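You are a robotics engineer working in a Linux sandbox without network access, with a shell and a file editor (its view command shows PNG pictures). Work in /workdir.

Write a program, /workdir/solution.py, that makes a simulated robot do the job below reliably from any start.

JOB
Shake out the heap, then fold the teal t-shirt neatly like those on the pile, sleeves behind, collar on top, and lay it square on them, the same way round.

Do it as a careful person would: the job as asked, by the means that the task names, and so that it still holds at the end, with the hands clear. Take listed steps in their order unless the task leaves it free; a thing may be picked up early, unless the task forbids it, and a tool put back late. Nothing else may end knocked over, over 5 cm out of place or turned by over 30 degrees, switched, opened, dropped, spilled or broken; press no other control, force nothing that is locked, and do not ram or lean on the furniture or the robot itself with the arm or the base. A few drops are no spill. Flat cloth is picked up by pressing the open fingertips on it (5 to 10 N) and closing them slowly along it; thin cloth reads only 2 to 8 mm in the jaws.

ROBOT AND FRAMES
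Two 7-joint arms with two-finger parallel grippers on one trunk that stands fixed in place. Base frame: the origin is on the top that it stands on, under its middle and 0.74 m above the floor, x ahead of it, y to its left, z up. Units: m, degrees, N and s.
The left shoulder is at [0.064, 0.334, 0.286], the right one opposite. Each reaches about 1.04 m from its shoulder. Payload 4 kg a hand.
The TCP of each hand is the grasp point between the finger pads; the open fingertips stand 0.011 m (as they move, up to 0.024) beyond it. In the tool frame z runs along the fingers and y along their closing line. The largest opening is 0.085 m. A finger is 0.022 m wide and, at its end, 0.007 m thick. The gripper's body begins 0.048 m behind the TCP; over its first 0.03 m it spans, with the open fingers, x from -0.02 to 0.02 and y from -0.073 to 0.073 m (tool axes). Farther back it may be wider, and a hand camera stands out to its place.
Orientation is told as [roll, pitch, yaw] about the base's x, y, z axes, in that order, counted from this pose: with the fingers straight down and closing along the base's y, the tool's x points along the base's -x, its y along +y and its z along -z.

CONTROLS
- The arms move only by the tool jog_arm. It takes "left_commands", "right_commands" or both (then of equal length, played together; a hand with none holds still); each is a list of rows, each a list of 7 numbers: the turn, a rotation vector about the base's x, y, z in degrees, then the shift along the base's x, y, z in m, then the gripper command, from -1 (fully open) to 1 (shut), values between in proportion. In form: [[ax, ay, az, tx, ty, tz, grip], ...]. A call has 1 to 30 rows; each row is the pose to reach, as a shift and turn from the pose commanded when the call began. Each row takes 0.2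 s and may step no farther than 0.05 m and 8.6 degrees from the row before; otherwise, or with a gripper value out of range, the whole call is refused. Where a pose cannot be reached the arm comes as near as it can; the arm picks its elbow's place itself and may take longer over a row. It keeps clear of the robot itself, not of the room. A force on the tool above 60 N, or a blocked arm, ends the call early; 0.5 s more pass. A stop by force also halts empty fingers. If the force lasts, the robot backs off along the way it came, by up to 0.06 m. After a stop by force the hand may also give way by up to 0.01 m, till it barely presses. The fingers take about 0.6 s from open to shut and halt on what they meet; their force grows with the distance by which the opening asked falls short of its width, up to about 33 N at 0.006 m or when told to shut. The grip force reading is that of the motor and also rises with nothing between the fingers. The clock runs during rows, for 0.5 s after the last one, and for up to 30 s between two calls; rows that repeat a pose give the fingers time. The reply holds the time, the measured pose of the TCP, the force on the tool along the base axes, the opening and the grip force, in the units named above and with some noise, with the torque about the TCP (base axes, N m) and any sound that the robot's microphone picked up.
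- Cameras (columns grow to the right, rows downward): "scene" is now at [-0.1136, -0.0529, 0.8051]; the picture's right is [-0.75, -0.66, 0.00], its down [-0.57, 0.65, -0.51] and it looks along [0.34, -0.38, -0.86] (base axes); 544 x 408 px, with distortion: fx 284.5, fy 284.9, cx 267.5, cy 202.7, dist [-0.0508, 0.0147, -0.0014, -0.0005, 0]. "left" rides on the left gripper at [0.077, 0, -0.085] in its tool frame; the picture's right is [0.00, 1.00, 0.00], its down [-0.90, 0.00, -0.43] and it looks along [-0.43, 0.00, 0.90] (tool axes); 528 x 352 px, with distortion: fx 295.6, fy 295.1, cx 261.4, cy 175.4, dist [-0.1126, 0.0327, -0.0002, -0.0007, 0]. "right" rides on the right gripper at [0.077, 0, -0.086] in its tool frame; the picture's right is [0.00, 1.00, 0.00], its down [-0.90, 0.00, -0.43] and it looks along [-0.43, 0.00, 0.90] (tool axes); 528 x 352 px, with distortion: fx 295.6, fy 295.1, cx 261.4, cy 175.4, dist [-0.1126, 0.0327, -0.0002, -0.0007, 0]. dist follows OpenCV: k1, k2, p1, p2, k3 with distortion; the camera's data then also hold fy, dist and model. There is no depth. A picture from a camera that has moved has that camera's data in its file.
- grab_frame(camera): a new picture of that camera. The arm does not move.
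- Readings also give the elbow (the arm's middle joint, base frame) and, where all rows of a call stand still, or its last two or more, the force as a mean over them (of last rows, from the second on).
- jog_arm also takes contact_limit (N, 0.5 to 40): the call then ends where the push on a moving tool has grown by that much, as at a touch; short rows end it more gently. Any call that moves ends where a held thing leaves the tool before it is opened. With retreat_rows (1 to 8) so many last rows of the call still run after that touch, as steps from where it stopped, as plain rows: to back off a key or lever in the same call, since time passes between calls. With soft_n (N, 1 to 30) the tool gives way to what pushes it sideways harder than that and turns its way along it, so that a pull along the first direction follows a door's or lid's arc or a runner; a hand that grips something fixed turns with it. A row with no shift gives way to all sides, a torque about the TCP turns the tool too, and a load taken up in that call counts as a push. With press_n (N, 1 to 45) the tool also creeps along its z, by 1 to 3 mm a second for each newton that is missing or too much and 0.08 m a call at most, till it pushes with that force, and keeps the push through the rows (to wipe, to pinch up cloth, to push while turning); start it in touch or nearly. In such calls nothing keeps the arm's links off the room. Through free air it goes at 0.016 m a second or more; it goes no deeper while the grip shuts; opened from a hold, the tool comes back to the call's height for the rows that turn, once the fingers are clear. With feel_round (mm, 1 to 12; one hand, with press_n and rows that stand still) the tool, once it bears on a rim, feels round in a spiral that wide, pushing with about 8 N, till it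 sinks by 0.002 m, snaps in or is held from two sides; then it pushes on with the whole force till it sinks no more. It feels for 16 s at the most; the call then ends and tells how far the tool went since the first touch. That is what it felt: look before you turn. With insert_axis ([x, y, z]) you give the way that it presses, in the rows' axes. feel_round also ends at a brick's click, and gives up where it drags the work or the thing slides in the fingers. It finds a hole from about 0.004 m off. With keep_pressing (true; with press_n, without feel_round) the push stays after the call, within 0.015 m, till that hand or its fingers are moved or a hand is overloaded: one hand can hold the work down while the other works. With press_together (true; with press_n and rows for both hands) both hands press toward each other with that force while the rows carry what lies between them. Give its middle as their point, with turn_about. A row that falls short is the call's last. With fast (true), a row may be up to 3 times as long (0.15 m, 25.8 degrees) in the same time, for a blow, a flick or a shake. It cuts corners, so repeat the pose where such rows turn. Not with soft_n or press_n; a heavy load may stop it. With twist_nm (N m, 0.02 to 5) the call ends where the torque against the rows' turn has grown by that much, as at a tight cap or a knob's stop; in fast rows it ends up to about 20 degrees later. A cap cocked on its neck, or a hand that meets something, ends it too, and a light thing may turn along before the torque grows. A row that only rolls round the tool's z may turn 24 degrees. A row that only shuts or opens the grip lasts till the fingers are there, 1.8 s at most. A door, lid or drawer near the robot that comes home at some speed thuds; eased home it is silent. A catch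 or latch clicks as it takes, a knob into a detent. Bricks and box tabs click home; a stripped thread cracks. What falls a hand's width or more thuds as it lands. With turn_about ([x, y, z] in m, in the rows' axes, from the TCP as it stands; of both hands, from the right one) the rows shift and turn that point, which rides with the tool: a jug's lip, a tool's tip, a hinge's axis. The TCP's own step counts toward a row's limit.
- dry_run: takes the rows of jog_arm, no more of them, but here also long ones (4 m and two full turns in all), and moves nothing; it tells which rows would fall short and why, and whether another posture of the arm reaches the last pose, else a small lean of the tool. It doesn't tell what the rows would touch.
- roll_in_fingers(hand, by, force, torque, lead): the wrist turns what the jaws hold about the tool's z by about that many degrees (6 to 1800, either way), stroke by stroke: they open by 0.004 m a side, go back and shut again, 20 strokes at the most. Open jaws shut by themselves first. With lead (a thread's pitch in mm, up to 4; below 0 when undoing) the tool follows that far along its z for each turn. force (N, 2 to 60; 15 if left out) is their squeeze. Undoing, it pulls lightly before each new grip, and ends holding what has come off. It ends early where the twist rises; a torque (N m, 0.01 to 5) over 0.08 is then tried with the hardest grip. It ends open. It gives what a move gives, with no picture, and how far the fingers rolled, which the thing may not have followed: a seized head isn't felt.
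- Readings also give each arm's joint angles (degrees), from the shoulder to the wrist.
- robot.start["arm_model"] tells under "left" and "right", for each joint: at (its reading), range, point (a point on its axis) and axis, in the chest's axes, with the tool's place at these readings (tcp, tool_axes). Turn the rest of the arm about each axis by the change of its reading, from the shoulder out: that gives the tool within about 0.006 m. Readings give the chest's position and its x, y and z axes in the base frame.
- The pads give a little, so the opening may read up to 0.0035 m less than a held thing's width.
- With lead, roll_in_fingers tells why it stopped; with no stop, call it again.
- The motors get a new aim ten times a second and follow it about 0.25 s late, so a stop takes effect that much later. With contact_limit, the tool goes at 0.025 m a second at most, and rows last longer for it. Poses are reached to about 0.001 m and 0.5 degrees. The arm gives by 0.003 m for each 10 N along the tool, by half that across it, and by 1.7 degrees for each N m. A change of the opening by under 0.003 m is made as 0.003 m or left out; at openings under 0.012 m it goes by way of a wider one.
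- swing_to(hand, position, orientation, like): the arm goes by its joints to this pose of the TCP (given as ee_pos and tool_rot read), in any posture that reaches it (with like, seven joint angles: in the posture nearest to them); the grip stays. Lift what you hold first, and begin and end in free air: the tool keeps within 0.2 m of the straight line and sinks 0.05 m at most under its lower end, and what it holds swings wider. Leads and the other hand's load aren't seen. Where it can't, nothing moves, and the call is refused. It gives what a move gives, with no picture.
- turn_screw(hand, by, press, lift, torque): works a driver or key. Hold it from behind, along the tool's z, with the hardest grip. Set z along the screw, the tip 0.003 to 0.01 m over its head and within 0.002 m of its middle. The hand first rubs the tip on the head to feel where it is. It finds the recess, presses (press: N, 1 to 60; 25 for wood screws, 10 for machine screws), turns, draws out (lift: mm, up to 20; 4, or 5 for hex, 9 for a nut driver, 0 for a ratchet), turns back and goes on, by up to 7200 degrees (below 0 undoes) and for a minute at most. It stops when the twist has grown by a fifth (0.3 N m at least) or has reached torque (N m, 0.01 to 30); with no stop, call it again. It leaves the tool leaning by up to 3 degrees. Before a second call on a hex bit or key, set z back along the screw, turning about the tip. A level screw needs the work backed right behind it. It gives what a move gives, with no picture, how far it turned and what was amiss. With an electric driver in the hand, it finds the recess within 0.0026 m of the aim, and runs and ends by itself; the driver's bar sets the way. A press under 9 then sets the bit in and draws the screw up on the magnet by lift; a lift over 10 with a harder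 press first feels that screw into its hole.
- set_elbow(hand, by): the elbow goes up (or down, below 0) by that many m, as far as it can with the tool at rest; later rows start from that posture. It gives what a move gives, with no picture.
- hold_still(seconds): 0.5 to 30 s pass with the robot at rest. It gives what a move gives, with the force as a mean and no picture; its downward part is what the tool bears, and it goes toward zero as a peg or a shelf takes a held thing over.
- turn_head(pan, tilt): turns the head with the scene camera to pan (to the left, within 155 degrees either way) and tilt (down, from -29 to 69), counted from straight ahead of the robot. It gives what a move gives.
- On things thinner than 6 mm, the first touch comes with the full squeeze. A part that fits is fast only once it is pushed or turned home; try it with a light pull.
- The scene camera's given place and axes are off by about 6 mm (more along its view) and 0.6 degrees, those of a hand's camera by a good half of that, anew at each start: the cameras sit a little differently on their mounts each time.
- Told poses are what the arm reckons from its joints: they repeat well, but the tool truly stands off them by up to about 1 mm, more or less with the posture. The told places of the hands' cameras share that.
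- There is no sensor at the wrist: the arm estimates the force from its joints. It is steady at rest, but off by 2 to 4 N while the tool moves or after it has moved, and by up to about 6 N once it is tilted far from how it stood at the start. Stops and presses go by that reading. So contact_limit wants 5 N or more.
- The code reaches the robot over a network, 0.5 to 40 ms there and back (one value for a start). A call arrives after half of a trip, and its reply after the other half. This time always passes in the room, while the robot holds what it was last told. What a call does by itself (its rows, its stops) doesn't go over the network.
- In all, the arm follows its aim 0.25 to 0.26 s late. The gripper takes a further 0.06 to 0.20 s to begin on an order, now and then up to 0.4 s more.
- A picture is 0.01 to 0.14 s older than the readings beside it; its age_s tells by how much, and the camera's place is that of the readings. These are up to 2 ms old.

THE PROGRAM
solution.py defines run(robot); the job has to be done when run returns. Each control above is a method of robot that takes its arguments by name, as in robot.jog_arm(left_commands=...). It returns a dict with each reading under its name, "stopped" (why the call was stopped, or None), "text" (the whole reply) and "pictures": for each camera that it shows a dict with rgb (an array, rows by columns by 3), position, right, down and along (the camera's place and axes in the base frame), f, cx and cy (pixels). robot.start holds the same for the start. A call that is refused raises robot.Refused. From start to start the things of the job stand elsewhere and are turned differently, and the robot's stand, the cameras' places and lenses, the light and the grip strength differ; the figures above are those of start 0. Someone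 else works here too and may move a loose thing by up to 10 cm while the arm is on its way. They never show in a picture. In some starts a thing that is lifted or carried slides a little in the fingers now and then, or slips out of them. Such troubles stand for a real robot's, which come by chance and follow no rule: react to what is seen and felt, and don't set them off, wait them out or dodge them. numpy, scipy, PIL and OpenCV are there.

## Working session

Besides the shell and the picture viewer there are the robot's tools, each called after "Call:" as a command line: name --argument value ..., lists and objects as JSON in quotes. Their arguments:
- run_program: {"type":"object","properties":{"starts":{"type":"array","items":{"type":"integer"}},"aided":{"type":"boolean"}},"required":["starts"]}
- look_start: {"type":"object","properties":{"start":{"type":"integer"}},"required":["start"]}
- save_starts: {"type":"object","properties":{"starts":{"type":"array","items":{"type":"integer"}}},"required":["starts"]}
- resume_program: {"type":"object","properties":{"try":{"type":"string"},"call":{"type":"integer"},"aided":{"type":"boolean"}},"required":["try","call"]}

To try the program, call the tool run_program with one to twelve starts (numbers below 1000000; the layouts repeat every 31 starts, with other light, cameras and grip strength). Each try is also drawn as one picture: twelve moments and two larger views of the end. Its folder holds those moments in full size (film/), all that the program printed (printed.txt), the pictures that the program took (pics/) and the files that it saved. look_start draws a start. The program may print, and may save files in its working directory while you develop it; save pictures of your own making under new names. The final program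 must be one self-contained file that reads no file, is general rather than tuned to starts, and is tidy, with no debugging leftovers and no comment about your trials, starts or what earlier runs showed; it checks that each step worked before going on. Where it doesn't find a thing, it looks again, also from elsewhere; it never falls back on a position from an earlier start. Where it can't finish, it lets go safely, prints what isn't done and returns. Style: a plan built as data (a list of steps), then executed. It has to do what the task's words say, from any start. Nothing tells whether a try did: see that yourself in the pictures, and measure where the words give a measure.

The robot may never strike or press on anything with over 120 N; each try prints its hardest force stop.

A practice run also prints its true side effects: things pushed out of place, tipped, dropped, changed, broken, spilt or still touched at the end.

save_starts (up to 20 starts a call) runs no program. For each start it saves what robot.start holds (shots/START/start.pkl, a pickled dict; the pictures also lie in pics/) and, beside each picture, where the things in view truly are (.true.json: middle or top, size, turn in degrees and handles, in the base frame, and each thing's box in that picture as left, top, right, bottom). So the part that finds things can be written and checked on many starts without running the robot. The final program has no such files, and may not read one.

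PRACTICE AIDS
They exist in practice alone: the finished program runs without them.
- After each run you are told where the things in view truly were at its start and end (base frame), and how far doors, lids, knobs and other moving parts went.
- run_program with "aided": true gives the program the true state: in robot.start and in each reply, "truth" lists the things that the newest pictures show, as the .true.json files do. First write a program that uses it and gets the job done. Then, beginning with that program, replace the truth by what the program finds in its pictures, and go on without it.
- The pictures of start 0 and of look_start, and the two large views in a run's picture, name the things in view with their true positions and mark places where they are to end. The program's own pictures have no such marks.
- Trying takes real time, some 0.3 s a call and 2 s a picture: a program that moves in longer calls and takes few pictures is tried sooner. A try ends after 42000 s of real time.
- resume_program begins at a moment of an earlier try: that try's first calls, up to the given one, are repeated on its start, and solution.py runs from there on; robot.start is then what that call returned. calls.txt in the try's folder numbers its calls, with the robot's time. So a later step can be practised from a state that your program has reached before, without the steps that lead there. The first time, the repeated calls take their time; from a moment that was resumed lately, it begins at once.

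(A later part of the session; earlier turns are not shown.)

Call:
run_program --starts '[341,370,356,369,360,354,346,349,355,344,359,357]' --aided true

```text
start 341: the program ran to its end; ended at 406 s after 142 calls; force stops 0; side effects: none; picture: runs/028_start341/film.png
truly, at the start (base frame, m): teal t-shirt middle [0.439, -0.367, 0.031], its own corners (two of the hem, then the upper outer ends) [[0.467, -0.294, 0.001], [0.444, -0.363, 0.002], [0.326, -0.368, 0.001], [0.531, -0.352, 0.001]], the middle of its top edge [0.38, -0.432, 0.005], 21% lying open; folded teal t-shirt middle [0.241, -0.564, 0.031], turned 128.0 degrees; folded teal t-shirt middle [0.233, -0.552, 0.01], turned 125.0 degrees
truly, at the end (base frame, m): teal t-shirt middle [0.242, -0.567, 0.056], its own corners (two of the hem, then the upper outer ends) [[0.227, -0.677, 0.047], [0.185, -0.615, 0.051], [0.211, -0.621, 0.046], [0.215, -0.557, 0.064]], the middle of its top edge [0.152, -0.637, 0.042], 28% lying open; folded teal t-shirt middle [0.241, -0.564, 0.031], turned 128.0 degrees; folded teal t-shirt middle [0.233, -0.552, 0.01], turned 125.0 degrees

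start 370: the program ran to its end; ended at 801 s after 226 calls; force stops 0; side effects: none; picture: runs/028_start370/film.png
truly, at the start (base frame, m): teal t-shirt middle [0.423, -0.352, 0.031], its own corners (two of the hem, then the upper outer ends) [[0.486, -0.305, 0.001], [0.429, -0.351, 0.002], [0.327, -0.293, 0.001], [0.509, -0.387, 0.001]], the middle of its top edge [0.339, -0.376, 0.005], 21% lying open; folded teal t-shirt middle [0.217, -0.526, 0.031], turned 137.0 degrees; folded teal t-shirt middle [0.212, -0.52, 0.01], turned 134.0 degrees
truly, at the end (base frame, m): teal t-shirt middle [0.273, -0.582, 0.049], its own corners (two of the hem, then the upper outer ends) [[0.338, -0.52, 0.002], [0.259, -0.49, 0.055], [0.29, -0.54, 0.048], [0.277, -0.644, 0.003]], the middle of its top edge [0.244, -0.529, 0.043], 19% lying open; folded teal t-shirt middle [0.217, -0.526, 0.031], turned 137.0 degrees; folded teal t-shirt middle [0.212, -0.52, 0.01], turned 134.0 degrees
Giving up, as I can't see two corners to take the shirt by. Not done: shake out the heap; lay the shirt out face down; see that it lies flat; fold one side and its sleeve onto the back; fold the other side onto the back; tuck in what sticks out; fold it in half, collar on top; have the pile within reach of both hands; see that it has the pile's size; lift it by its fold and lay it square on the pile; see that it lies square on the pile; take the hands away

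start 356: the program ran to its end; ended at 384 s after 132 calls; force stops 0; side effects: none; picture: runs/028_start356/film.png
truly, at the start (base frame, m): teal t-shirt middle [0.524, -0.39, 0.031], its own corners (two of the hem, then the upper outer ends) [[0.562, -0.321, 0.001], [0.529, -0.387, 0.002], [0.412, -0.375, 0.001], [0.617, -0.388, 0.001]], the middle of its top edge [0.457, -0.446, 0.005], 20% lying open; folded teal t-shirt middle [0.26, -0.516, 0.031], turned 147.0 degrees; folded teal t-shirt middle [0.257, -0.516, 0.01], turned 144.0 degrees
truly, at the end (base frame, m): teal t-shirt middle [0.263, -0.498, 0.057], its own corners (two of the hem, then the upper outer ends) [[0.251, -0.578, 0.049], [0.215, -0.525, 0.051], [0.243, -0.51, 0.053], [0.209, -0.526, 0.067]], the middle of its top edge [0.194, -0.597, 0.043], 27% lying open; folded teal t-shirt middle [0.26, -0.516, 0.031], turned 147.0 degrees; folded teal t-shirt middle [0.257, -0.516, 0.01], turned 144.0 degrees

start 369: the program ran to its end; ended at 812 s after 299 calls; force stops 0; side effects: none; picture: runs/028_start369/film.png
truly, at the start (base frame, m): teal t-shirt middle [0.52, -0.374, 0.031], its own corners (two of the hem, then the upper outer ends) [[0.541, -0.299, 0.001], [0.524, -0.37, 0.002], [0.407, -0.385, 0.001], [0.61, -0.351, 0.001]], the middle of its top edge [0.467, -0.444, 0.005], 21% lying open; folded teal t-shirt middle [0.286, -0.557, 0.031], turned 138.0 degrees; folded teal t-shirt middle [0.281, -0.553, 0.01], turned 136.0 degrees
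truly, at the end (base frame, m): teal t-shirt middle [0.403, -0.137, 0.009], its own corners (two of the hem, then the upper outer ends) [[0.218, 0.007, 0.011], [0.258, 0.029, 0.019], [0.482, -0.249, 0.013], [0.459, -0.224, 0.016]], the middle of its top edge [0.543, -0.27, 0.002], 45% lying open; folded teal t-shirt middle [0.287, -0.557, 0.031], turned 138.0 degrees; folded teal t-shirt middle [0.281, -0.553, 0.01], turned 136.0 degrees

start 360: the program ran to its end; ended at 817 s after 297 calls; force stops 0; side effects: tee pile was pushed out of place; picture: runs/028_start360/film.png
truly, at the start (base frame, m): teal t-shirt middle [0.424, -0.28, 0.031], its own corners (two of the hem, then the upper outer ends) [[0.483, -0.229, 0.001], [0.429, -0.279, 0.002], [0.323, -0.228, 0.001], [0.512, -0.309, 0.001]], the middle of its top edge [0.341, -0.31, 0.005], 20% lying open; folded teal t-shirt middle [0.223, -0.47, 0.031], turned 131.0 degrees; folded teal t-shirt middle [0.216, -0.46, 0.01], turned 128.0 degrees
truly, at the end (base frame, m): teal t-shirt middle [0.318, -0.412, 0.056], its own corners (two of the hem, then the upper outer ends) [[0.321, -0.511, 0.043], [0.242, -0.411, 0.048], [0.256, -0.415, 0.049], [0.366, -0.486, 0.052]], the middle of its top edge [0.23, -0.497, 0.043], 30% lying open; folded teal t-shirt middle [0.295, -0.402, 0.031], turned 132.0 degrees; folded teal t-shirt middle [0.285, -0.394, 0.01], turned 130.0 degrees

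start 354: the program ran to its end; ended at 391 s after 140 calls; force stops 0; side effects: none; picture: runs/028_start354/film.png
truly, at the start (base frame, m): teal t-shirt middle [0.509, 0.074, 0.031], its own corners (two of the hem, then the upper outer ends) [[0.5, 0.151, 0.001], [0.511, 0.079, 0.002], [0.409, 0.02, 0.001], [0.583, 0.13, 0.001]], the middle of its top edge [0.488, -0.012, 0.005], 20% lying open; folded teal t-shirt middle [0.578, -0.238, 0.031], turned -179.0 degrees; folded teal t-shirt middle [0.569, -0.237, 0.01], turned 178.0 degrees
truly, at the end (base frame, m): teal t-shirt middle [0.565, -0.221, 0.057], its own corners (two of the hem, then the upper outer ends) [[0.589, -0.288, 0.06], [0.535, -0.258, 0.056], [0.601, -0.271, 0.057], [0.565, -0.242, 0.065]], the middle of its top edge [0.562, -0.345, 0.043], 29% lying open; folded teal t-shirt middle [0.578, -0.238, 0.031], turned -179.0 degrees; folded teal t-shirt middle [0.569, -0.237, 0.01], turned 178.0 degrees

start 346: the program ran to its end; ended at 387 s after 141 calls; force stops 0; side effects: none; picture: runs/028_start346/film.png
truly, at the start (base frame, m): teal t-shirt middle [0.587, 0.054, 0.031], its own corners (two of the hem, then the upper outer ends) [[0.573, 0.13, 0.001], [0.589, 0.059, 0.002], [0.491, -0.006, 0.001], [0.657, 0.114, 0.001]], the middle of its top edge [0.571, -0.033, 0.005], 21% lying open; folded teal t-shirt middle [0.596, -0.239, 0.031], turned 180.0 degrees; folded teal t-shirt middle [0.586, -0.238, 0.01], turned 177.0 degrees
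truly, at the end (base frame, m): teal t-shirt middle [0.595, -0.224, 0.055], its own corners (two of the hem, then the upper outer ends) [[0.639, -0.31, 0.044], [0.55, -0.296, 0.058], [0.628, -0.257, 0.052], [0.614, -0.256, 0.064]], the middle of its top edge [0.574, -0.34, 0.043], 28% lying open; folded teal t-shirt middle [0.596, -0.239, 0.031], turned 180.0 degrees; folded teal t-shirt middle [0.586, -0.238, 0.01], turned 177.0 degrees

start 349: the program ran to its end; ended at 821 s after 299 calls; force stops 0; side effects: none; picture: runs/028_start349/film.png
truly, at the start (base frame, m): teal t-shirt middle [0.497, 0.089, 0.031], its own corners (two of the hem, then the upper outer ends) [[0.483, 0.166, 0.001], [0.499, 0.095, 0.002], [0.401, 0.029, 0.001], [0.567, 0.15, 0.001]], the middle of its top edge [0.481, 0.002, 0.005], 20% lying open; folded teal t-shirt middle [0.472, -0.235, 0.031], turned 179.0 degrees; folded teal t-shirt middle [0.462, -0.233, 0.01], turned 176.0 degrees
truly, at the end (base frame, m): teal t-shirt middle [0.36, 0.151, 0.006], its own corners (two of the hem, then the upper outer ends) [[0.585, -0.002, 0.013], [0.576, 0.3, 0.013], [0.313, 0.334, 0.003], [0.294, -0.047, 0.001]], the middle of its top edge [0.179, 0.174, 0.002], 84% lying open; folded teal t-shirt middle [0.472, -0.235, 0.031], turned 179.0 degrees; folded teal t-shirt middle [0.462, -0.233, 0.01], turned 176.0 degrees

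start 355: the program ran to its end; ended at 738 s after 275 calls; force stops 1, the hardest at 60 N; side effects: tray cup was pushed out of place; picture: runs/028_start355/film.png
truly, at the start (base frame, m): teal t-shirt middle [0.206, 0.43, 0.031], its own corners (two of the hem, then the upper outer ends) [[0.128, 0.426, 0.001], [0.201, 0.433, 0.002], [0.253, 0.327, 0.001], [0.154, 0.507, 0.001]], the middle of its top edge [0.29, 0.403, 0.005], 20% lying open; folded teal t-shirt middle [0.476, 0.386, 0.031], turned -91.0 degrees; folded teal t-shirt middle [0.474, 0.376, 0.01], turned -93.0 degrees
truly, at the end (base frame, m): teal t-shirt middle [0.269, 0.117, 0.014], its own corners (two of the hem, then the upper outer ends) [[0.19, 0.121, 0.007], [0.232, 0.164, 0.009], [0.258, 0.131, 0.006], [0.274, 0.177, 0.025]], the middle of its top edge [0.191, 0.165, 0.026], 26% lying open; green rinsing cup middle [0.486, -0.322, 0.03], turned -95.0 degrees; red class paint pot middle [0.38, -0.292, 0.022], turned -90.0 degrees; white class paint pot middle [0.32, -0.292, 0.022], turned -90.0 degrees; class tray middle [0.446, -0.466, 0.01], turned -91.0 degrees; black class paint pot middle [0.26, -0.292, 0.022], turned -90.0 degrees; blue class paint pot middle [0.2, -0.292, 0.022], turned -90.0 degrees; yellow class paint pot middle [0.14, -0.292, 0.022], turned -90.0 degrees
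Giving up, as the cloth lies where the hands cannot get at it. Not done: lift it by its fold and lay it square on the pile; see that it lies square on the pile; take the hands away

start 344: the program ran to its end; ended at 419 s after 163 calls; force stops 0; side effects: none; picture: runs/028_start344/film.png
truly, at the start (base frame, m): teal t-shirt middle [0.18, 0.149, 0.031], its own corners (two of the hem, then the upper outer ends) [[0.12, 0.198, 0.001], [0.178, 0.155, 0.002], [0.147, 0.041, 0.001], [0.194, 0.241, 0.001]], the middle of its top edge [0.225, 0.073, 0.005], 20% lying open; folded teal t-shirt middle [0.32, -0.06, 0.031], turned -126.0 degrees; folded teal t-shirt middle [0.32, -0.063, 0.01], turned -129.0 degrees
truly, at the end (base frame, m): teal t-shirt middle [0.306, -0.043, 0.055], its own corners (two of the hem, then the upper outer ends) [[0.37, -0.054, 0.051], [0.299, -0.085, 0.066], [0.361, -0.095, 0.043], [0.338, -0.06, 0.052]], the middle of its top edge [0.407, -0.108, 0.043], 31% lying open

start 359: the program ran to its end; ended at 347 s after 130 calls; force stops 0; side effects: none; picture: runs/028_start359/film.png
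truly, at the start (base frame, m): teal t-shirt middle [0.152, 0.143, 0.031], its own corners (two of the hem, then the upper outer ends) [[0.082, 0.178, 0.001], [0.149, 0.148, 0.002], [0.141, 0.03, 0.001], [0.147, 0.235, 0.001]], the middle of its top edge [0.21, 0.077, 0.005], 21% lying open; folded teal t-shirt middle [0.385, -0.098, 0.031], turned -137.0 degrees; folded teal t-shirt middle [0.376, -0.104, 0.01], turned -139.0 degrees
truly, at the end (base frame, m): teal t-shirt middle [0.375, -0.08, 0.056], its own corners (two of the hem, then the upper outer ends) [[0.432, -0.105, 0.05], [0.392, -0.144, 0.05], [0.384, -0.138, 0.051], [0.412, -0.094, 0.065]], the middle of its top edge [0.452, -0.179, 0.043], 30% lying open

start 357: the program ran to its end; ended at 811 s after 315 calls; force stops 0; side effects: none; picture: runs/028_start357/film.png
truly, at the start (base frame, m): teal t-shirt middle [0.142, 0.108, 0.031], its own corners (two of the hem, then the upper outer ends) [[0.086, 0.162, 0.001], [0.141, 0.114, 0.002], [0.099, 0.003, 0.001], [0.164, 0.198, 0.001]], the middle of its top edge [0.179, 0.028, 0.005], 20% lying open; folded teal t-shirt middle [0.372, -0.097, 0.031], turned -142.0 degrees; folded teal t-shirt middle [0.36, -0.106, 0.01], turned -145.0 degrees
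truly, at the end (base frame, m): teal t-shirt middle [0.427, -0.129, 0.034], its own corners (two of the hem, then the upper outer ends) [[0.369, -0.093, 0.049], [0.326, -0.277, 0.002], [0.237, -0.107, 0.019], [0.577, -0.079, 0.013]], the middle of its top edge [0.415, 0.008, 0.005], 52% lying open
```

```bash
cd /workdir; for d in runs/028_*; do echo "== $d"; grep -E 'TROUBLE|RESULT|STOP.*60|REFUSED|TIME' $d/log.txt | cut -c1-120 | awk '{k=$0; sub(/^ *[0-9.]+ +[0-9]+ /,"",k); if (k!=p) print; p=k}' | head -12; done
```

```text
== runs/028_start341
 333.6  2388 TROUBLE I can't make out a folded shirt -> None l w0.0224 g0 z0.180 F[3.3, -1.2, -1.6] r w0.0851 g0 z0.455 
 390.6  2887    RESULT (0.017, 0.018, -0.009, -3.0, 0.131)
== runs/028_start344
 354.8  2619    RESULT (0.018, 0.032, 0.016, 5.0, 0.136)
 366.3  2627 TROUBLE it lies off the pile's edges -> top l w0.0852 g0 z0.270 F[-1.2, -2.5, -1.1] r w0.0852 g0 z0.248 F[-
 404.6  2906    RESULT (0.014, 0.004, 0.014, 3.0, 0.116)
== runs/028_start346
 375.1  2333    RESULT (0.012, -0.01, -0.014, -3.0, 0.128)
== runs/028_start349
 220.6  1269    REFUSED swing_to right [0.145, 0.226, 0.168] the robot refused a move (it found no way there; nothing mo
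 370.4  2265    RESULT (0.019, -0.002, -0.014, -3.0, 0.132)
 380.4  2273 TROUBLE forced -> unstack l w0.0299 g0 z0.270 F[0.3, -1.5, 0.8] r w0.0853 g0 z0.248 F[0.2, 0.8, -0.3]
 528.9  3292 TROUBLE the shirt slipped out as it was drawn taut -> shake l w0.0000 g18 z0.431 F[-0.2, -1.1, 0.7] r w0.00
 637.7  4104 TROUBLE it wasn't held by its hem -> shake l w0.0299 g0 z0.270 F[-0.3, -1.5, 0.8] r w0.0853 g0 z0.447 F[1.6
 734.0  4548 TROUBLE the shirt doesn't lie flat -> shake l w0.0853 g0 z0.270 F[0.4, -0.7, 1.0] r w0.0853 g0 z0.456 F[1.3
 820.5  4956 TIME CAP
== runs/028_start354
 378.7  2588    RESULT (0.018, 0.004, -0.014, -2.0, 0.141)
== runs/028_start355
 223.2  1342    STOP jog_arm stopped in row 23 (right hand): the force on the tool passed its limit at 60 N (the reading
 223.2  1342 TROUBLE a move was stopped (stopped in row 23 (right hand): the force on the tool passed its limit at 60 N 
 352.2  2316 TROUBLE the shirt doesn't lie flat -> shake l w0.0848 g0 z0.452 F[0.2, -0.4, 0.8] r w0.0853 g0 z0.269 F[1.7
 467.7  3101 TROUBLE it wasn't held by its hem -> shake l w0.0853 g0 z0.270 F[1.3, -1.1, 0.3] r w0.0853 g0 z0.456 F[2.7,
 698.7  4037 TROUBLE the cloth lies where the hands cannot get at it -> None l w0.0848 g0 z0.395 F[1.9, -0.2, -0.1] r w0
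 704.6  4042 TROUBLE the cloth lies where the hands cannot get at it -> None l w0.0848 g0 z0.335 F[1.3, -1.5, 0.4] r w0.
 707.8  4046 TROUBLE the cloth lies where the hands cannot get at it -> None l w0.0848 g0 z0.335 F[1.2, -1.5, 0.4] r w0.
 711.6  4050 TROUBLE the cloth lies where the hands cannot get at it -> None l w0.0848 g0 z0.335 F[1.2, -1.5, 0.3] r w0.
 726.7  4067 TROUBLE the cloth lies where the hands cannot get at it -> None l w0.0848 g0 z0.335 F[1.1, -1.5, 0.3] r w0.
== runs/028_start356
 370.6  2554    RESULT (0.012, 0.01, -0.006, -3.0, 0.107)
== runs/028_start357
 164.7   870 TROUBLE the hem lies where the hands cannot get at it -> shake l w0.0304 g0 z0.270 F[-0.2, 0.4, -0.2] r w0.
 275.4  1989 TROUBLE the shirt doesn't lie flat -> shake l w0.0848 g0 z0.454 F[-1.1, 1.1, -0.1] r w0.0300 g0 z0.174 F[-0
 509.5  3660    RESULT (0.026, -0.014, 0.071, 16.0, 0.326)
 518.8  3666 TROUBLE its collar isn't in the middle -> top l w0.0296 g0 z0.270 F[0.2, 0.6, 1.0] r w0.0853 g0 z0.248 F[-1
 557.5  3978    RESULT (0.034, -0.026, 0.048, 10.0, 0.343)
 565.6  3983 TROUBLE its collar isn't in the middle -> unstack l w0.0300 g0 z0.270 F[0.6, 0.6, -1.8] r w0.0853 g0 z0.248
 583.6  4039 TROUBLE the right hand caught no cloth -> None l w0.0024 g37 z0.065 F[-1.3, 3.5, 5.8] r w0.0000 g30 z0.066 
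 612.2  4284 TROUBLE the shirt slipped out as it was drawn taut -> shake l w0.0000 g34 z0.460 F[1.2, 1.9, -0.7] r w0.003
 624.1  4343    REFUSED swing_to left [0.407, -0.223, 0.19] the robot refused a move (it found no way there; nothing mov
 624.1  4343    REFUSED swing_to right [0.246, -0.135, 0.189] the robot refused a move (it found no way there; nothing m
 696.7  4697 TROUBLE the left hand caught no cloth -> None l w0.0000 g34 z0.029 F[-3.1, 4.7, 7.9] r w0.0032 g28 z0.028 F
 723.0  4795 TROUBLE the left hand caught no cloth -> None l w0.0000 g24 z0.042 F[0.2, 5.1, 6.1] r w0.0040 g41 z0.028 F[
== runs/028_start359
 332.2  2157    RESULT (0.013, 0.0, 0.002, -3.0, 0.132)
== runs/028_start360
 362.1  2299    RESULT (0.01, 0.008, -0.01, 1.0, 0.131)
 373.5  2308 TROUBLE forced -> unstack l w0.0300 g0 z0.270 F[1.3, 1.8, 2.5] r w0.0848 g0 z0.248 F[0.9, -0.5, -2.0]
 740.3  4246    RESULT (0.013, 0.024, -0.008, -1.0, 0.153)
 753.2  4254 TROUBLE it lies off the pile's edges -> top l w0.0304 g0 z0.270 F[-1.9, 1.5, 0.8] r w0.0853 g0 z0.247 F[-1.
 801.8  4451    RESULT (0.028, 0.014, 0.006, 4.0, 0.128)
 815.5  4459 TROUBLE something sticks out -> unstack l w0.0300 g0 z0.270 F[-0.7, 1.8, 1.4] r w0.0853 g0 z0.248 F[-1.5, 0
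 817.2  4460 TIME CAP
== runs/028_start369
 375.9  2780    RESULT (0.022, 0.034, -0.018, -6.0, 0.152)
 386.8  2788 TROUBLE it lies off the pile's edges -> top l w0.0299 g0 z0.270 F[1.1, -0.3, 0.4] r w0.0851 g0 z0.248 F[2.1
 430.4  3075    RESULT (0.024, 0.017, -0.018, -2.0, 0.109)
 439.9  3082 TROUBLE something sticks out -> unstack l w0.0297 g0 z0.270 F[1.7, 0.1, -0.7] r w0.0851 g0 z0.249 F[2.8, 0.
 641.5  4387 TROUBLE the shirt doesn't lie flat -> shake l w0.0851 g0 z0.449 F[0.3, -0.7, -0.4] r w0.0851 g0 z0.271 F[1.
 811.7  5047 TIME CAP
== runs/028_start370
 367.7  2630    REFUSED jog_arm None 0 the robot refused a move (row 1 steps farther than a row can; nothing moved)
 367.7  2630 TROUBLE the robot refused a move (row 1 steps farther than a row can; nothing moved) -> None l w0.0064 g34 
 370.5  2679    REFUSED swing_to left [0.44, 0.33, 0.27] the robot refused a move (it found no way there; nothing moved)
 370.5  2679    REFUSED swing_to right [0.25, -0.02, 0.275] the robot refused a move (it found no way there; nothing mov
 383.5  2705 TROUBLE I can't see the shirt -> find l w0.0352 g0 z0.270 F[0.5, 0.2, -1.2] r w0.0852 g0 z0.275 F[-0.3, 0.1
 437.2  2784 TROUBLE I can't see two corners to take the shirt by -> find l w0.0352 g0 z0.270 F[0.8, -0.2, -1.4] r w0.08
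 473.4  2851 TROUBLE I can't see two corners to take the shirt by -> find l w0.0352 g0 z0.270 F[0.7, -0.1, -1.5] r w0.08
 509.5  2922 TROUBLE I can't see two corners to take the shirt by -> find l w0.0352 g0 z0.270 F[0.7, 0.1, -1.7] r w0.085
 545.6  2979 TROUBLE I can't see two corners to take the shirt by -> find l w0.0352 g0 z0.270 F[0.8, -0.2, -1.6] r w0.08
 581.6  3043 TROUBLE I can't see two corners to take the shirt by -> find l w0.0352 g0 z0.270 F[0.8, 0.0, -1.6] r w0.085
 617.9  3117 TROUBLE I can't see two corners to take the shirt by -> find l w0.0352 g0 z0.270 F[0.8, 0.0, -1.7] r w0.085
 654.0  3194 TROUBLE I can't see two corners to take the shirt by -> find l w0.0352 g0 z0.270 F[0.9, 0.0, -1.8] r w0.085
```

```bash
cd /workdir; cat dev/steps.py dev/last.py dev/carry.py; PYTHONPATH=dev:$PYTHONPATH python3 dev/carry.py 028
```

```text
"""steps.py 'runglob ...' [steps] [size] [crop]: one row per run, last view of each step (first pass)"""
import sys,glob,os,cv2,numpy as np
runs=[d for g in sys.argv[1].split() for d in sorted(glob.glob('/workdir/runs/'+g))]
steps=(sys.argv[2] if len(sys.argv)>2 else 'measure,leftside,rightside,trim,check').split(',')
size=int(sys.argv[3]) if len(sys.argv)>3 else 380; crop=int(sys.argv[4]) if len(sys.argv)>4 else 150
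rows=[]
for d in runs:
    fs=sorted(glob.glob(d+'/v*.png')); end=[i for i,f in enumerate(fs) if 'check' in f]; fs=fs[:end[0]+1] if end else fs; row=[]
    for st in steps:
        f=[f for f in fs if st in os.path.basename(f)]
        if not f: row.append(np.zeros((size,size,3),np.uint8)); continue
        im=cv2.imread(f[-1]); c=len(im)//2; k=100 if st in('check','size') else crop; im=cv2.resize(im[c-k:c+k,c-k:c+k],(size,size),interpolation=cv2.INTER_CUBIC)
        cv2.putText(im,os.path.basename(d).replace('start','')+' '+os.path.basename(f[-1])[1:-4],(2,14),0,0.45,(0,0,255),1); row.append(im)
    rows.append(np.hstack(row))
cv2.imwrite('/workdir/pics/v.png',np.vstack(rows))
"""last.py RUN starts... n=2 : the last n top views of each start, in a grid"""
import sys,glob,cv2,numpy as np
opts=dict(a.split('=') for a in sys.argv[1:] if '=' in a); args=[a for a in sys.argv[1:] if '=' not in a]
n=int(opts.get('n',2)); size=int(opts.get('size',200)); crop=int(opts.get('crop',100)); cols=int(opts.get('cols',8))
ims=[]
for a in args:
  for d in sorted(glob.glob(f'/workdir/runs/{a}*')):
    fs=sorted(glob.glob(d+'/v*.png'))
    if 'only' in opts: fs=[f for f in fs if any(k in f.split('/')[-1] for k in opts['only'].split(','))]
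    fs=fs[-n:]
    for f in fs:
        im=cv2.imread(f); im=cv2.resize(im[crop:-crop,crop:-crop],(size,size),interpolation=cv2.INTER_AREA if size<im.shape[0]-2*crop else cv2.INTER_CUBIC)
        cv2.putText(im,d.split('/')[-1].replace('start','')+':'+f.split('/')[-1][1:-4],(2,12),0,0.42,(0,0,255),1); ims.append(im)
    ims+=[np.zeros((size,size,3),np.uint8)]*(n-len(fs))
ims+=[np.zeros((size,size,3),np.uint8)]*(-len(ims)%cols)
cv2.imwrite('/workdir/pics/v.png',np.vstack([np.hstack(ims[i:i+cols]) for i in range(0,len(ims),cols)]))
"""carry.py RUNprefix... : hem, pinch and result in the folded box's / pile's frame"""
import sys,glob,re,json,numpy as np
def fr(o,a):
    c,s=np.cos(np.radians(a)),np.sin(np.radians(a)); return lambda p:np.round(1000*np.array([(np.array(p)[...,:2]-o)@[c,s],(np.array(p)[...,:2]-o)@[-s,c]]).T).astype(int).tolist()
def box(l):
    m=re.search(r'(\[.*?\]) (\S+) (\S+) (\S+)',l); return np.array(json.loads(m[1])),float(m[2]),float(m[3]),float(m[4])
def tr(l):
    m=re.search(r'own (\[\[.*?\]\]) neck (\[.*?\]) top (\S+) open (\S+)(?: corners (.*))?',l); return json.loads(m[1]),json.loads(m[2]),float(m[3]),m[4],json.loads(m[5]) if m[5] else None
for a in sys.argv[1:]:
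  for d in sorted(glob.glob(f'/workdir/runs/{a}*')):
    T=open(d+'/log.txt').read()
    if 'RESULT' not in T: continue
    head,tail=T.split('STEP check',1)
    po,pa,pl,pw=box([l for l in head.split('\n') if '   pile ' in l][-1][20:]); P=fr(po,pa)
    print('==',d[-12:])
    st=head.rsplit('STEP stack',1)[1] if 'STEP stack' in head else ''
    if 'pinched' in st:
        pre=head.rsplit('STEP stack',1)[0].split('\n'); o,an,L,W=box([l for l in pre if '   box ' in l][-1][20:]); F=fr(o,an)
        t=[l for l in pre if 'truth own' in l]
        g=[json.loads(x) for x in re.findall(r'at (\[.*?\])',st)]
        print('  box',L,W,'pinch',F(g),re.findall(r'w(0\.\d+) g(\d+)',[l for l in st.split('\n') if 'pinched' in l][-1]),'REGRIP'*('regrip' in st))
        if t: own,neck,top,op,cs=tr(t[-1]); print('  before hem',F(own[:2]),'neck',F(neck),'corners',F(cs),'top',top)
    t=[l for l in tail.split('\n') if 'truth own' in l]
    if t: own,neck,top,op,cs=tr(t[0]); print('  after  hem',P(own[:2]),'neck',P(neck),'corners',P(cs),'top',round(top-0.042,3),op)
    print('  ',re.sub(r'np.float\d\d|[()]','',re.sub(r'(\.\d{3})\d+',r'\1',re.search('RESULT.*',tail)[0])))
== 028_start341
  box 0.221 0.165 pinch [[-91, 44], [-89, -71]] [('0.0061', '11'), ('0.0077', '12')] 
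  before hem [[68, 30], [62, -13]] neck [99, 2] corners [[108, 59], [-111, 59], [-109, -82], [107, -63]] top 0.041
  after  hem [[82, 80], [76, 5]] neck [116, 2] corners [[111, 77], [-107, 75], [-95, -66], [110, -91]] top 0.04 0.28
   RESULT 0.017, 0.018, -0.009, -3.0, 0.131
== 028_start344
  box 0.219 0.185 pinch [[-93, 54], [-86, -66]] [('0.0068', '36'), ('0.0077', '24')] 
  before hem [[51, 30], [22, -46]] neck [137, 13] corners [[144, -66], [132, 70], [-104, 84], [-98, -90]] top 0.08
  after  hem [[45, 42], [17, -32]] neck [122, 19] corners [[124, -81], [117, 96], [-114, 95], [-106, -82]] top 0.032 0.31
   RESULT 0.018, 0.032, 0.016, 5.0, 0.136
== 028_start346
  box 0.233 0.178 pinch [[-94, 69], [-99, -51]] [('0.0048', '44'), ('0.0081', '21')] 
  before hem [[71, 13], [61, -29]] neck [109, -15] corners [[-113, -78], [114, -80], [101, 64], [-103, 89]] top 0.042
  after  hem [[73, 44], [59, -45]] neck [103, -21] corners [[95, -97], [77, 103], [-114, 81], [-116, -88]] top 0.041 0.28
   RESULT 0.012, -0.01, -0.014, -3.0, 0.128
== 028_start349
  box 0.244 0.185 pinch [[-101, 64], [-103, -56]] [('0.0081', '19'), ('0.0084', '23')] 
  before hem [[45, 27], [34, -33]] neck [123, -1] corners [[-118, -92], [110, -75], [111, 80], [-120, 80]] top 0.037
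  after  hem [[47, 43], [28, -46]] neck [114, -14] corners [[87, 99], [-123, 68], [-119, -106], [92, -109]] top 0.034 0.33
   RESULT 0.019, -0.002, -0.014, -3.0, 0.132
== 028_start354
  box 0.229 0.173 pinch [[-93, 63], [-95, -57]] [('0.0068', '20'), ('0.0072', '37')] 
  before hem [[59, 31], [51, -19]] neck [118, 2] corners [[-106, -87], [104, -72], [105, 71], [-105, 86]] top 0.042
  after  hem [[52, 11], [22, -43]] neck [109, -16] corners [[102, 67], [-117, 65], [-119, -96], [91, -114]] top 0.041 0.29
   RESULT 0.018, 0.004, -0.014, -2.0, 0.141
== 028_start356
  box 0.229 0.166 pinch [[-94, 62], [-96, -57]] [('0.0083', '21'), ('0.0077', '22')] 
  before hem [[64, 20], [45, -7]] neck [84, 5] corners [[117, 63], [-102, 85], [-114, -66], [112, -62]] top 0.047
  after  hem [[61, 29], [35, -30]] neck [107, -9] corners [[101, -93], [106, 85], [-105, 86], [-117, -63]] top 0.042 0.27
   RESULT 0.012, 0.01, -0.006, -3.0, 0.107
== 028_start357
  box 0.222 0.188 pinch [[-96, 69], [-84, -51]] [('0.0068', '42'), ('0.0064', '6')] 
  before hem [[61, -19], [-32, -161]] neck [115, 80] corners [[117, 83], [-112, 71], [-105, -133], [83, -109]] top 0.088
  after  hem [[84, -24], [-8, -103]] neck [114, 85] corners [[114, 85], [-111, 76], [-85, -121], [95, -89]] top 0.038 0.31
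   RESULT 0.026, -0.014, 0.071, 16.0, 0.326
== 028_start359
  box 0.221 0.187 pinch [[-93, 54], [-89, -66]] [('0.0080', '39'), ('0.0088', '24')] 
  before hem [[45, 32], [42, -43]] neck [114, -9] corners [[110, 71], [-109, 84], [-112, -92], [114, -84]] top 0.083
  after  hem [[39, 31], [41, -25]] neck [107, -5] corners [[99, 97], [-113, 99], [-119, -82], [94, -88]] top 0.035 0.3
   RESULT 0.013, 0.0, 0.002, -3.0, 0.132
== 028_start360
  box 0.246 0.17 pinch [[-103, 61], [-104, -58]] [('0.0080', '19'), ('0.0076', '17')] 
  before hem [[55, 23], [47, -22]] neck [114, -6] corners [[133, 46], [-110, 74], [-121, -77], [108, -72]] top 0.043
  after  hem [[65, 47], [38, -34]] neck [110, 0] corners [[105, 80], [-120, 59], [-112, -92], [104, -95]] top 0.039 0.28
   RESULT 0.01, 0.008, -0.01, 1.0, 0.131
== 028_start369
  box 0.233 0.169 pinch [[-97, 62], [-96, -58]] [('0.0053', '28'), ('0.0064', '42')] 
  before hem [[34, 13], [29, -34]] neck [72, -9] corners [[106, 70], [-112, 86], [-115, -74], [109, -78]] top 0.053
  after  hem [[43, 33], [25, -94]] neck [124, -31] corners [[101, -127], [121, 79], [-109, 85], [-104, -77]] top 0.035 0.32
   RESULT 0.022, 0.034, -0.018, -6.0, 0.152
```

```bash
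cd /workdir; python3 dev/steps.py '028_start341 028_start370 028_start356 028_start369 028_start360 028_start346' measure,rightside,trim,size,check 300 150
```

```text
(no output)
```

View /workdir/pics/v.png

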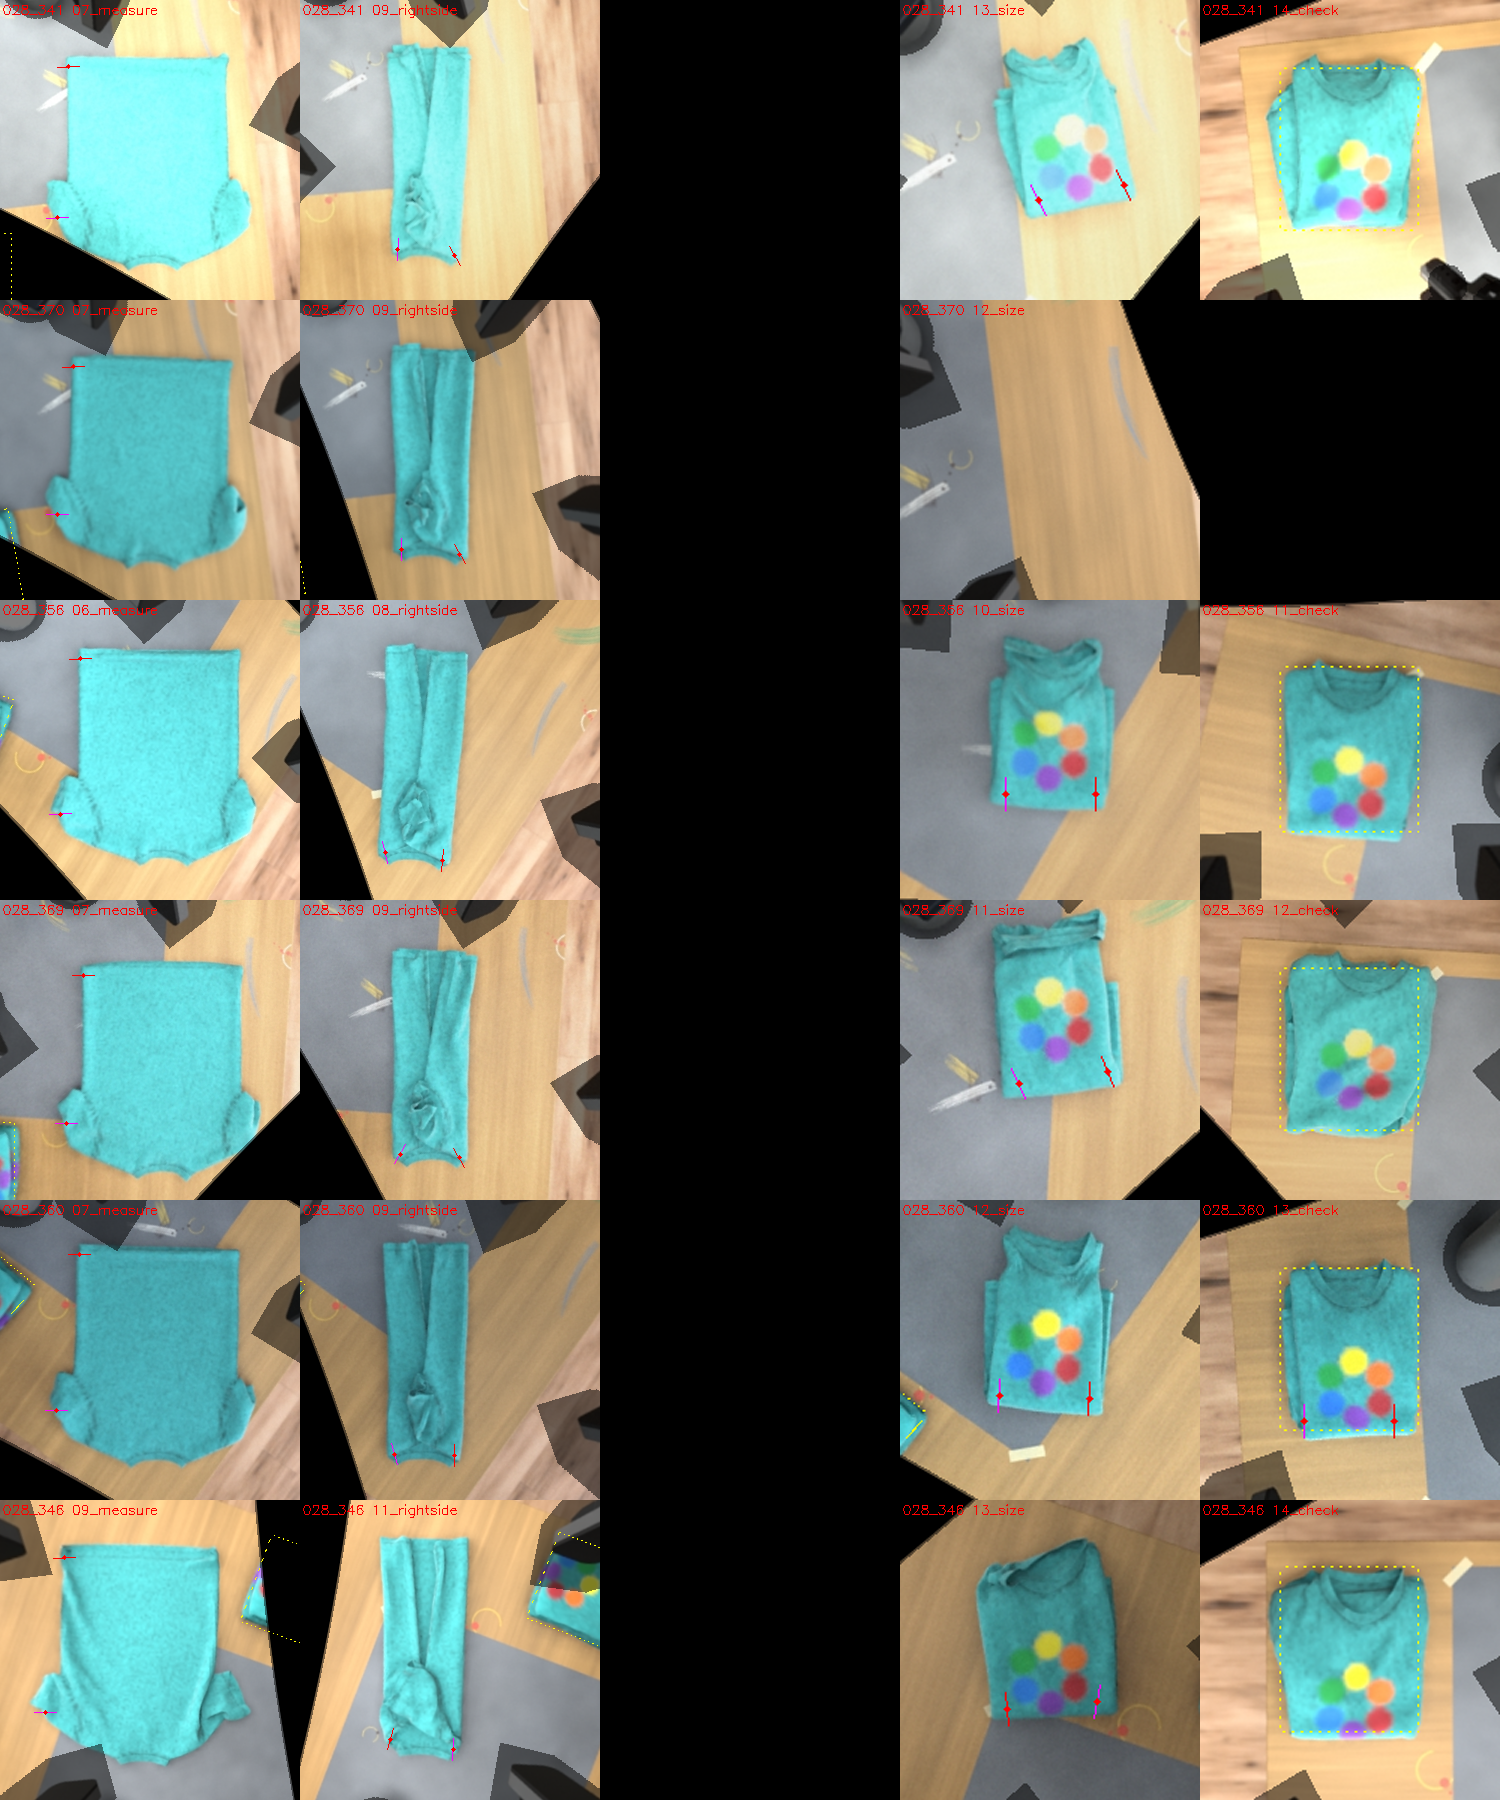

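```bash
cd /workdir; echo 370; sed -n '/STEP stack/,/STEP find/p' runs/028_start370/log.txt | grep -v truth | head -20 | cut -c1-250; echo 355; sed -n '/lays/,/TROUBLE/p' runs/028_start355/log.txt | grep -v truth| head -30 | cut -c1-330; echo 357;  sed -n '/lays/,/STEP left/p' runs/028_start357/log.txt | grep -vE 'truth|shift|STOP' | head -50 | cut -c1-200
```

```text
370
 336.0  2289 STEP stack after call 114
 336.0  2289    route 70.8 r at [0.292, -0.085] yaw 252 lean 12/25 l at [0.379, -0.006] yaw 222 lean 24/68
 347.2  2297    swing_to left 0.056 [18.6, 35.1, -18.8, 92.2, -14.3, 60.8, 111.1]
 351.6  2301    shift right 0.008
 352.4  2302    shift left 0.006
 357.1  2389    pinched l w0.0068 g35 z0.031 F[1.0, 1.4, 8.6] r w0.0072 g27 z0.030 F[-1.4, -1.4, 6.9]
 367.7  2630    NOTE left hand out of reach, approached as far as the arm can: row 18 (row 18: joint 4 at its end (1 is at the shoulder); short by 0.028 m and 2.0 degrees)
 367.7  2630    REFUSED jog_arm None 0 the robot refused a move (row 1 steps farther than a row can; nothing moved)
 367.7  2630 TROUBLE the robot refused a move (row 1 steps farther than a row can; nothing moved) -> None l w0.0064 g34 z0.318 F[5.8, -17.0, -4.8] r w0.0075 g27 z0.326 F[-3.0, 18.8, 1.3]
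 370.5  2678    NOTE right hand out of reach, approached as far as the arm can: row 1 (row 1: the arm can't take that pose from this posture; short by 0.0 m and 4.0 degrees)
 370.5  2678 STEP size after call 125
 370.5  2679    REFUSED swing_to left [0.44, 0.33, 0.27] the robot refused a move (it found no way there; nothing moved)
 370.5  2679    REFUSED swing_to right [0.25, -0.02, 0.275] the robot refused a move (it found no way there; nothing moved)
 383.5  2705    look v12_size.png right eye [0.283, 0.011, 0.381]
 383.5  2705 TROUBLE I can't see the shirt -> find l w0.0352 g0 z0.270 F[0.5, 0.2, -1.2] r w0.0852 g0 z0.275 F[-0.3, 0.1, -0.7]
 385.2  2706 STEP find after call 131
355
 101.6   221    lays {True: ([0.17, 0.171], -40.985, True, 0.43, 14.63), False: ([0.584, -0.177], 139.015, False, 0.43, 27.461), 'shaken': ([0.265, -0.091], 49.015, True, 0.29, 10.204)} place [0.473, 0.385]
 101.6   221 STEP shake after call 36
 139.0   248    look v04_shake.png left eye [0.201, 0.417, 0.382]
 139.0   249    route 8.3 l at [0.15, 0.505] yaw 301 lean 18/30 r at [0.253, 0.335] yaw 301 lean 6/11
 152.0   258    shift left 0.011
 152.8   259    shift right 0.004
 162.3   519    regrip l w0.0047 g43 z0.029 F[0.2, -0.8, -0.9] r w0.0039 g43 z0.028 F[1.5, 1.5, 5.1]
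 162.3   519    pinched l w0.0047 g43 z0.029 F[0.2, -0.8, -0.9] r w0.0039 g43 z0.028 F[1.5, 1.5, 5.1]
 172.5   823    STOP jog_arm stopped in row 4 (right hand): the force on the tool changed by as much as was asked; the commanded pose now lies on the
 172.5   823    taut 0.43 l w0.0047 g43 z0.354 F[2.2, -1.9, -0.3] r w0.0036 g43 z0.353 F[0.4, 1.7, -0.4]
 181.8  1044    elbow off left 0.167 twist -53 [-47.8, 35.4, -59.5, 108.3, 4.7, 68.0, 27.6]
 181.8  1044 STEP spread after call 52
 190.9  1051    look v05_spread.png left eye [0.369, 0.047, 0.563]
 190.9  1051    front up True
 190.9  1051    route 3.4 l at [0.162, 0.034] yaw 317 lean 6/11 r at [0.357, -0.15] yaw 137 lean 0/30
 204.4  1061    shift left 0.008
 205.6  1063    shift right 0.004
 209.5  1110    pinched l w0.0031 g43 z0.027 F[1.7, 0.3, 8.7] r w0.0023 g43 z0.026 F[0.5, 2.1, 8.5]
 215.3  1216    STOP jog_arm stopped in row 2 (right hand): the force on the tool changed by as much as was asked; the commanded pose now lies on the
 215.3  1216    taut 0.289 l w0.0031 g43 z0.471 F[-2.0, -2.3, -0.3] r w0.0023 g43 z0.472 F[3.2, 3.9, 1.9]
 223.2  1342    STOP jog_arm stopped in row 23 (right hand): the force on the tool passed its limit at 60 N (the readings are from after the stop); t
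 223.2  1342 TROUBLE a move was stopped (stopped in row 23 (right hand): the force on the tool passed its limit at 60 N (the readings are from after the stop); the commanded pose is now the measured one) -> None l w0.0299 g0 z0.045 F[-0.3, -0.7, -0.6] r w0.0029 g1 z0.043 F[1.4, 1.0, 0.1]
357
  98.8   109    lays {True: ([0.196, 0.096], -49.678, True, 0.41, 21.596), 'shaken': ([0.161, 0.046], -32.678, True, 0.29, 7.382)} place [0.37, -0.096]
  98.8   109 STEP shake after call 33
 111.2   119    look v04_shake.png left eye [0.143, 0.099, 0.383]
 111.2   124    route 12.9 l at [0.161, 0.2] yaw 13 lean 30/30 r at [0.102, 0.004] yaw 43 lean 12/30
 136.2   395    regrip l w0.0027 g42 z0.030 F[0.7, -0.2, 8.8] r w0.0040 g14 z0.028 F[0.3, 0.1, 0.8]
 136.2   395    pinched l w0.0027 g42 z0.030 F[0.7, -0.2, 8.8] r w0.0040 g14 z0.028 F[0.3, 0.1, 0.8]
 146.6   650    taut 0.466 l w0.0024 g41 z0.353 F[-1.8, -0.2, -2.7] r w0.0040 g14 z0.353 F[0.5, 1.6, -3.3]
 156.2   854 STEP spread after call 49
 164.7   861    look v05_spread.png right eye [0.318, -0.04, 0.561]
 164.7   861    front up False
 164.7   870 TROUBLE the hem lies where the hands cannot get at it -> shake l w0.0304 g0 z0.270 F[-0.2, 0.4, -0.2] r w0.0853 g0 z0.455 F[-0.7, -0.8, -2.9]
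 176.1   877 STEP shake after call 54
 185.6   885    look v06_shake.png left eye [0.237, 0.019, 0.562]
 185.6   886    route 3.0 l at [0.472, 0.053] yaw 60 lean 0/8 r at [0.298, -0.246] yaw 60 lean 6/32
 206.1  1188    regrip l w0.0048 g42 z0.028 F[-2.8, 1.5, 0.2] r w0.0040 g42 z0.027 F[-1.3, 1.6, 6.5]
 206.1  1188    pinched l w0.0048 g42 z0.028 F[-2.8, 1.5, 0.2] r w0.0040 g42 z0.027 F[-1.3, 1.6, 6.5]
 212.1  1349    taut 0.446 l w0.0048 g42 z0.433 F[-1.0, 0.2, -1.3] r w0.0040 g41 z0.432 F[1.0, 2.1, -2.6]
 221.4  1556 STEP spread after call 71
 230.9  1563    look v07_spread.png right eye [0.324, -0.077, 0.56]
 230.9  1564    front up True
 230.9  1564    route 3.9 l at [0.386, 0.074] yaw 38 lean 0/20 r at [0.21, -0.063] yaw 38 lean 0/30
 247.9  1657    pinched l w0.0048 g42 z0.026 F[0.6, 1.0, 8.9] r w0.0040 g28 z0.029 F[1.0, -2.1, 5.7]
 254.5  1793    taut 0.257 l w0.0048 g42 z0.469 F[-4.8, -1.1, -1.4] r w0.0040 g28 z0.472 F[3.5, 2.0, -2.9]
 264.1  1980 STEP measure after call 88
 275.4  1989    look v08_measure.png left eye [0.274, 0.024, 0.562]
 275.4  1989 TROUBLE the shirt doesn't lie flat -> shake l w0.0848 g0 z0.454 F[-1.1, 1.1, -0.1] r w0.0300 g0 z0.174 F[-0.5, 1.3, -2.3]
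 277.7  1991 STEP shake after call 92
 285.0  1996    look v09_shake.png left eye [0.378, -0.11, 0.563]
 285.0  1997    route 3.3 l at [0.455, 0.064] yaw 35 lean 0/8 r at [0.171, -0.135] yaw 35 lean 12/32
 308.0  2255    regrip l w0.0040 g41 z0.027 F[1.2, 0.8, 7.1] r w0.0052 g28 z0.030 F[-0.3, -1.4, -1.5]
 308.0  2255    pinched l w0.0040 g41 z0.027 F[1.2, 0.8, 7.1] r w0.0052 g28 z0.030 F[-0.3, -1.4, -1.5]
 313.7  2368    taut 0.427 l w0.0040 g42 z0.432 F[-3.9, -1.9, -1.3] r w0.0052 g28 z0.435 F[0.5, 1.8, -3.1]
 323.2  2566 STEP spread after call 109
 331.6  2573    look v10_spread.png right eye [0.323, -0.077, 0.56]
 331.6  2573    front up True
 331.6  2573    route 3.9 l at [0.391, 0.085] yaw 34 lean 0/20 r at [0.179, -0.057] yaw 34 lean 0/30
 348.9  2644    pinched l w0.0036 g41 z0.027 F[0.7, 0.6, 5.9] r w0.0032 g42 z0.026 F[-1.4, -2.2, 7.1]
 353.6  2721    taut 0.284 l w0.0036 g42 z0.471 F[-3.0, -0.1, -2.2] r w0.0032 g42 z0.472 F[1.0, 1.0, -1.1]
 363.1  2854 STEP measure after call 125
 373.6  2861    look v11_measure.png left eye [0.274, 0.024, 0.562]
 373.6  2862    outline s -0.0 0.425 0.03:-99/118 0.06:-130/140 0.12:-129/170 0.18:-99/194 0.24:-114/149 0.30:-139/144 0.36:-154/148 0.40:nan/149
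 373.6  2862 STEP left side after call 128
```

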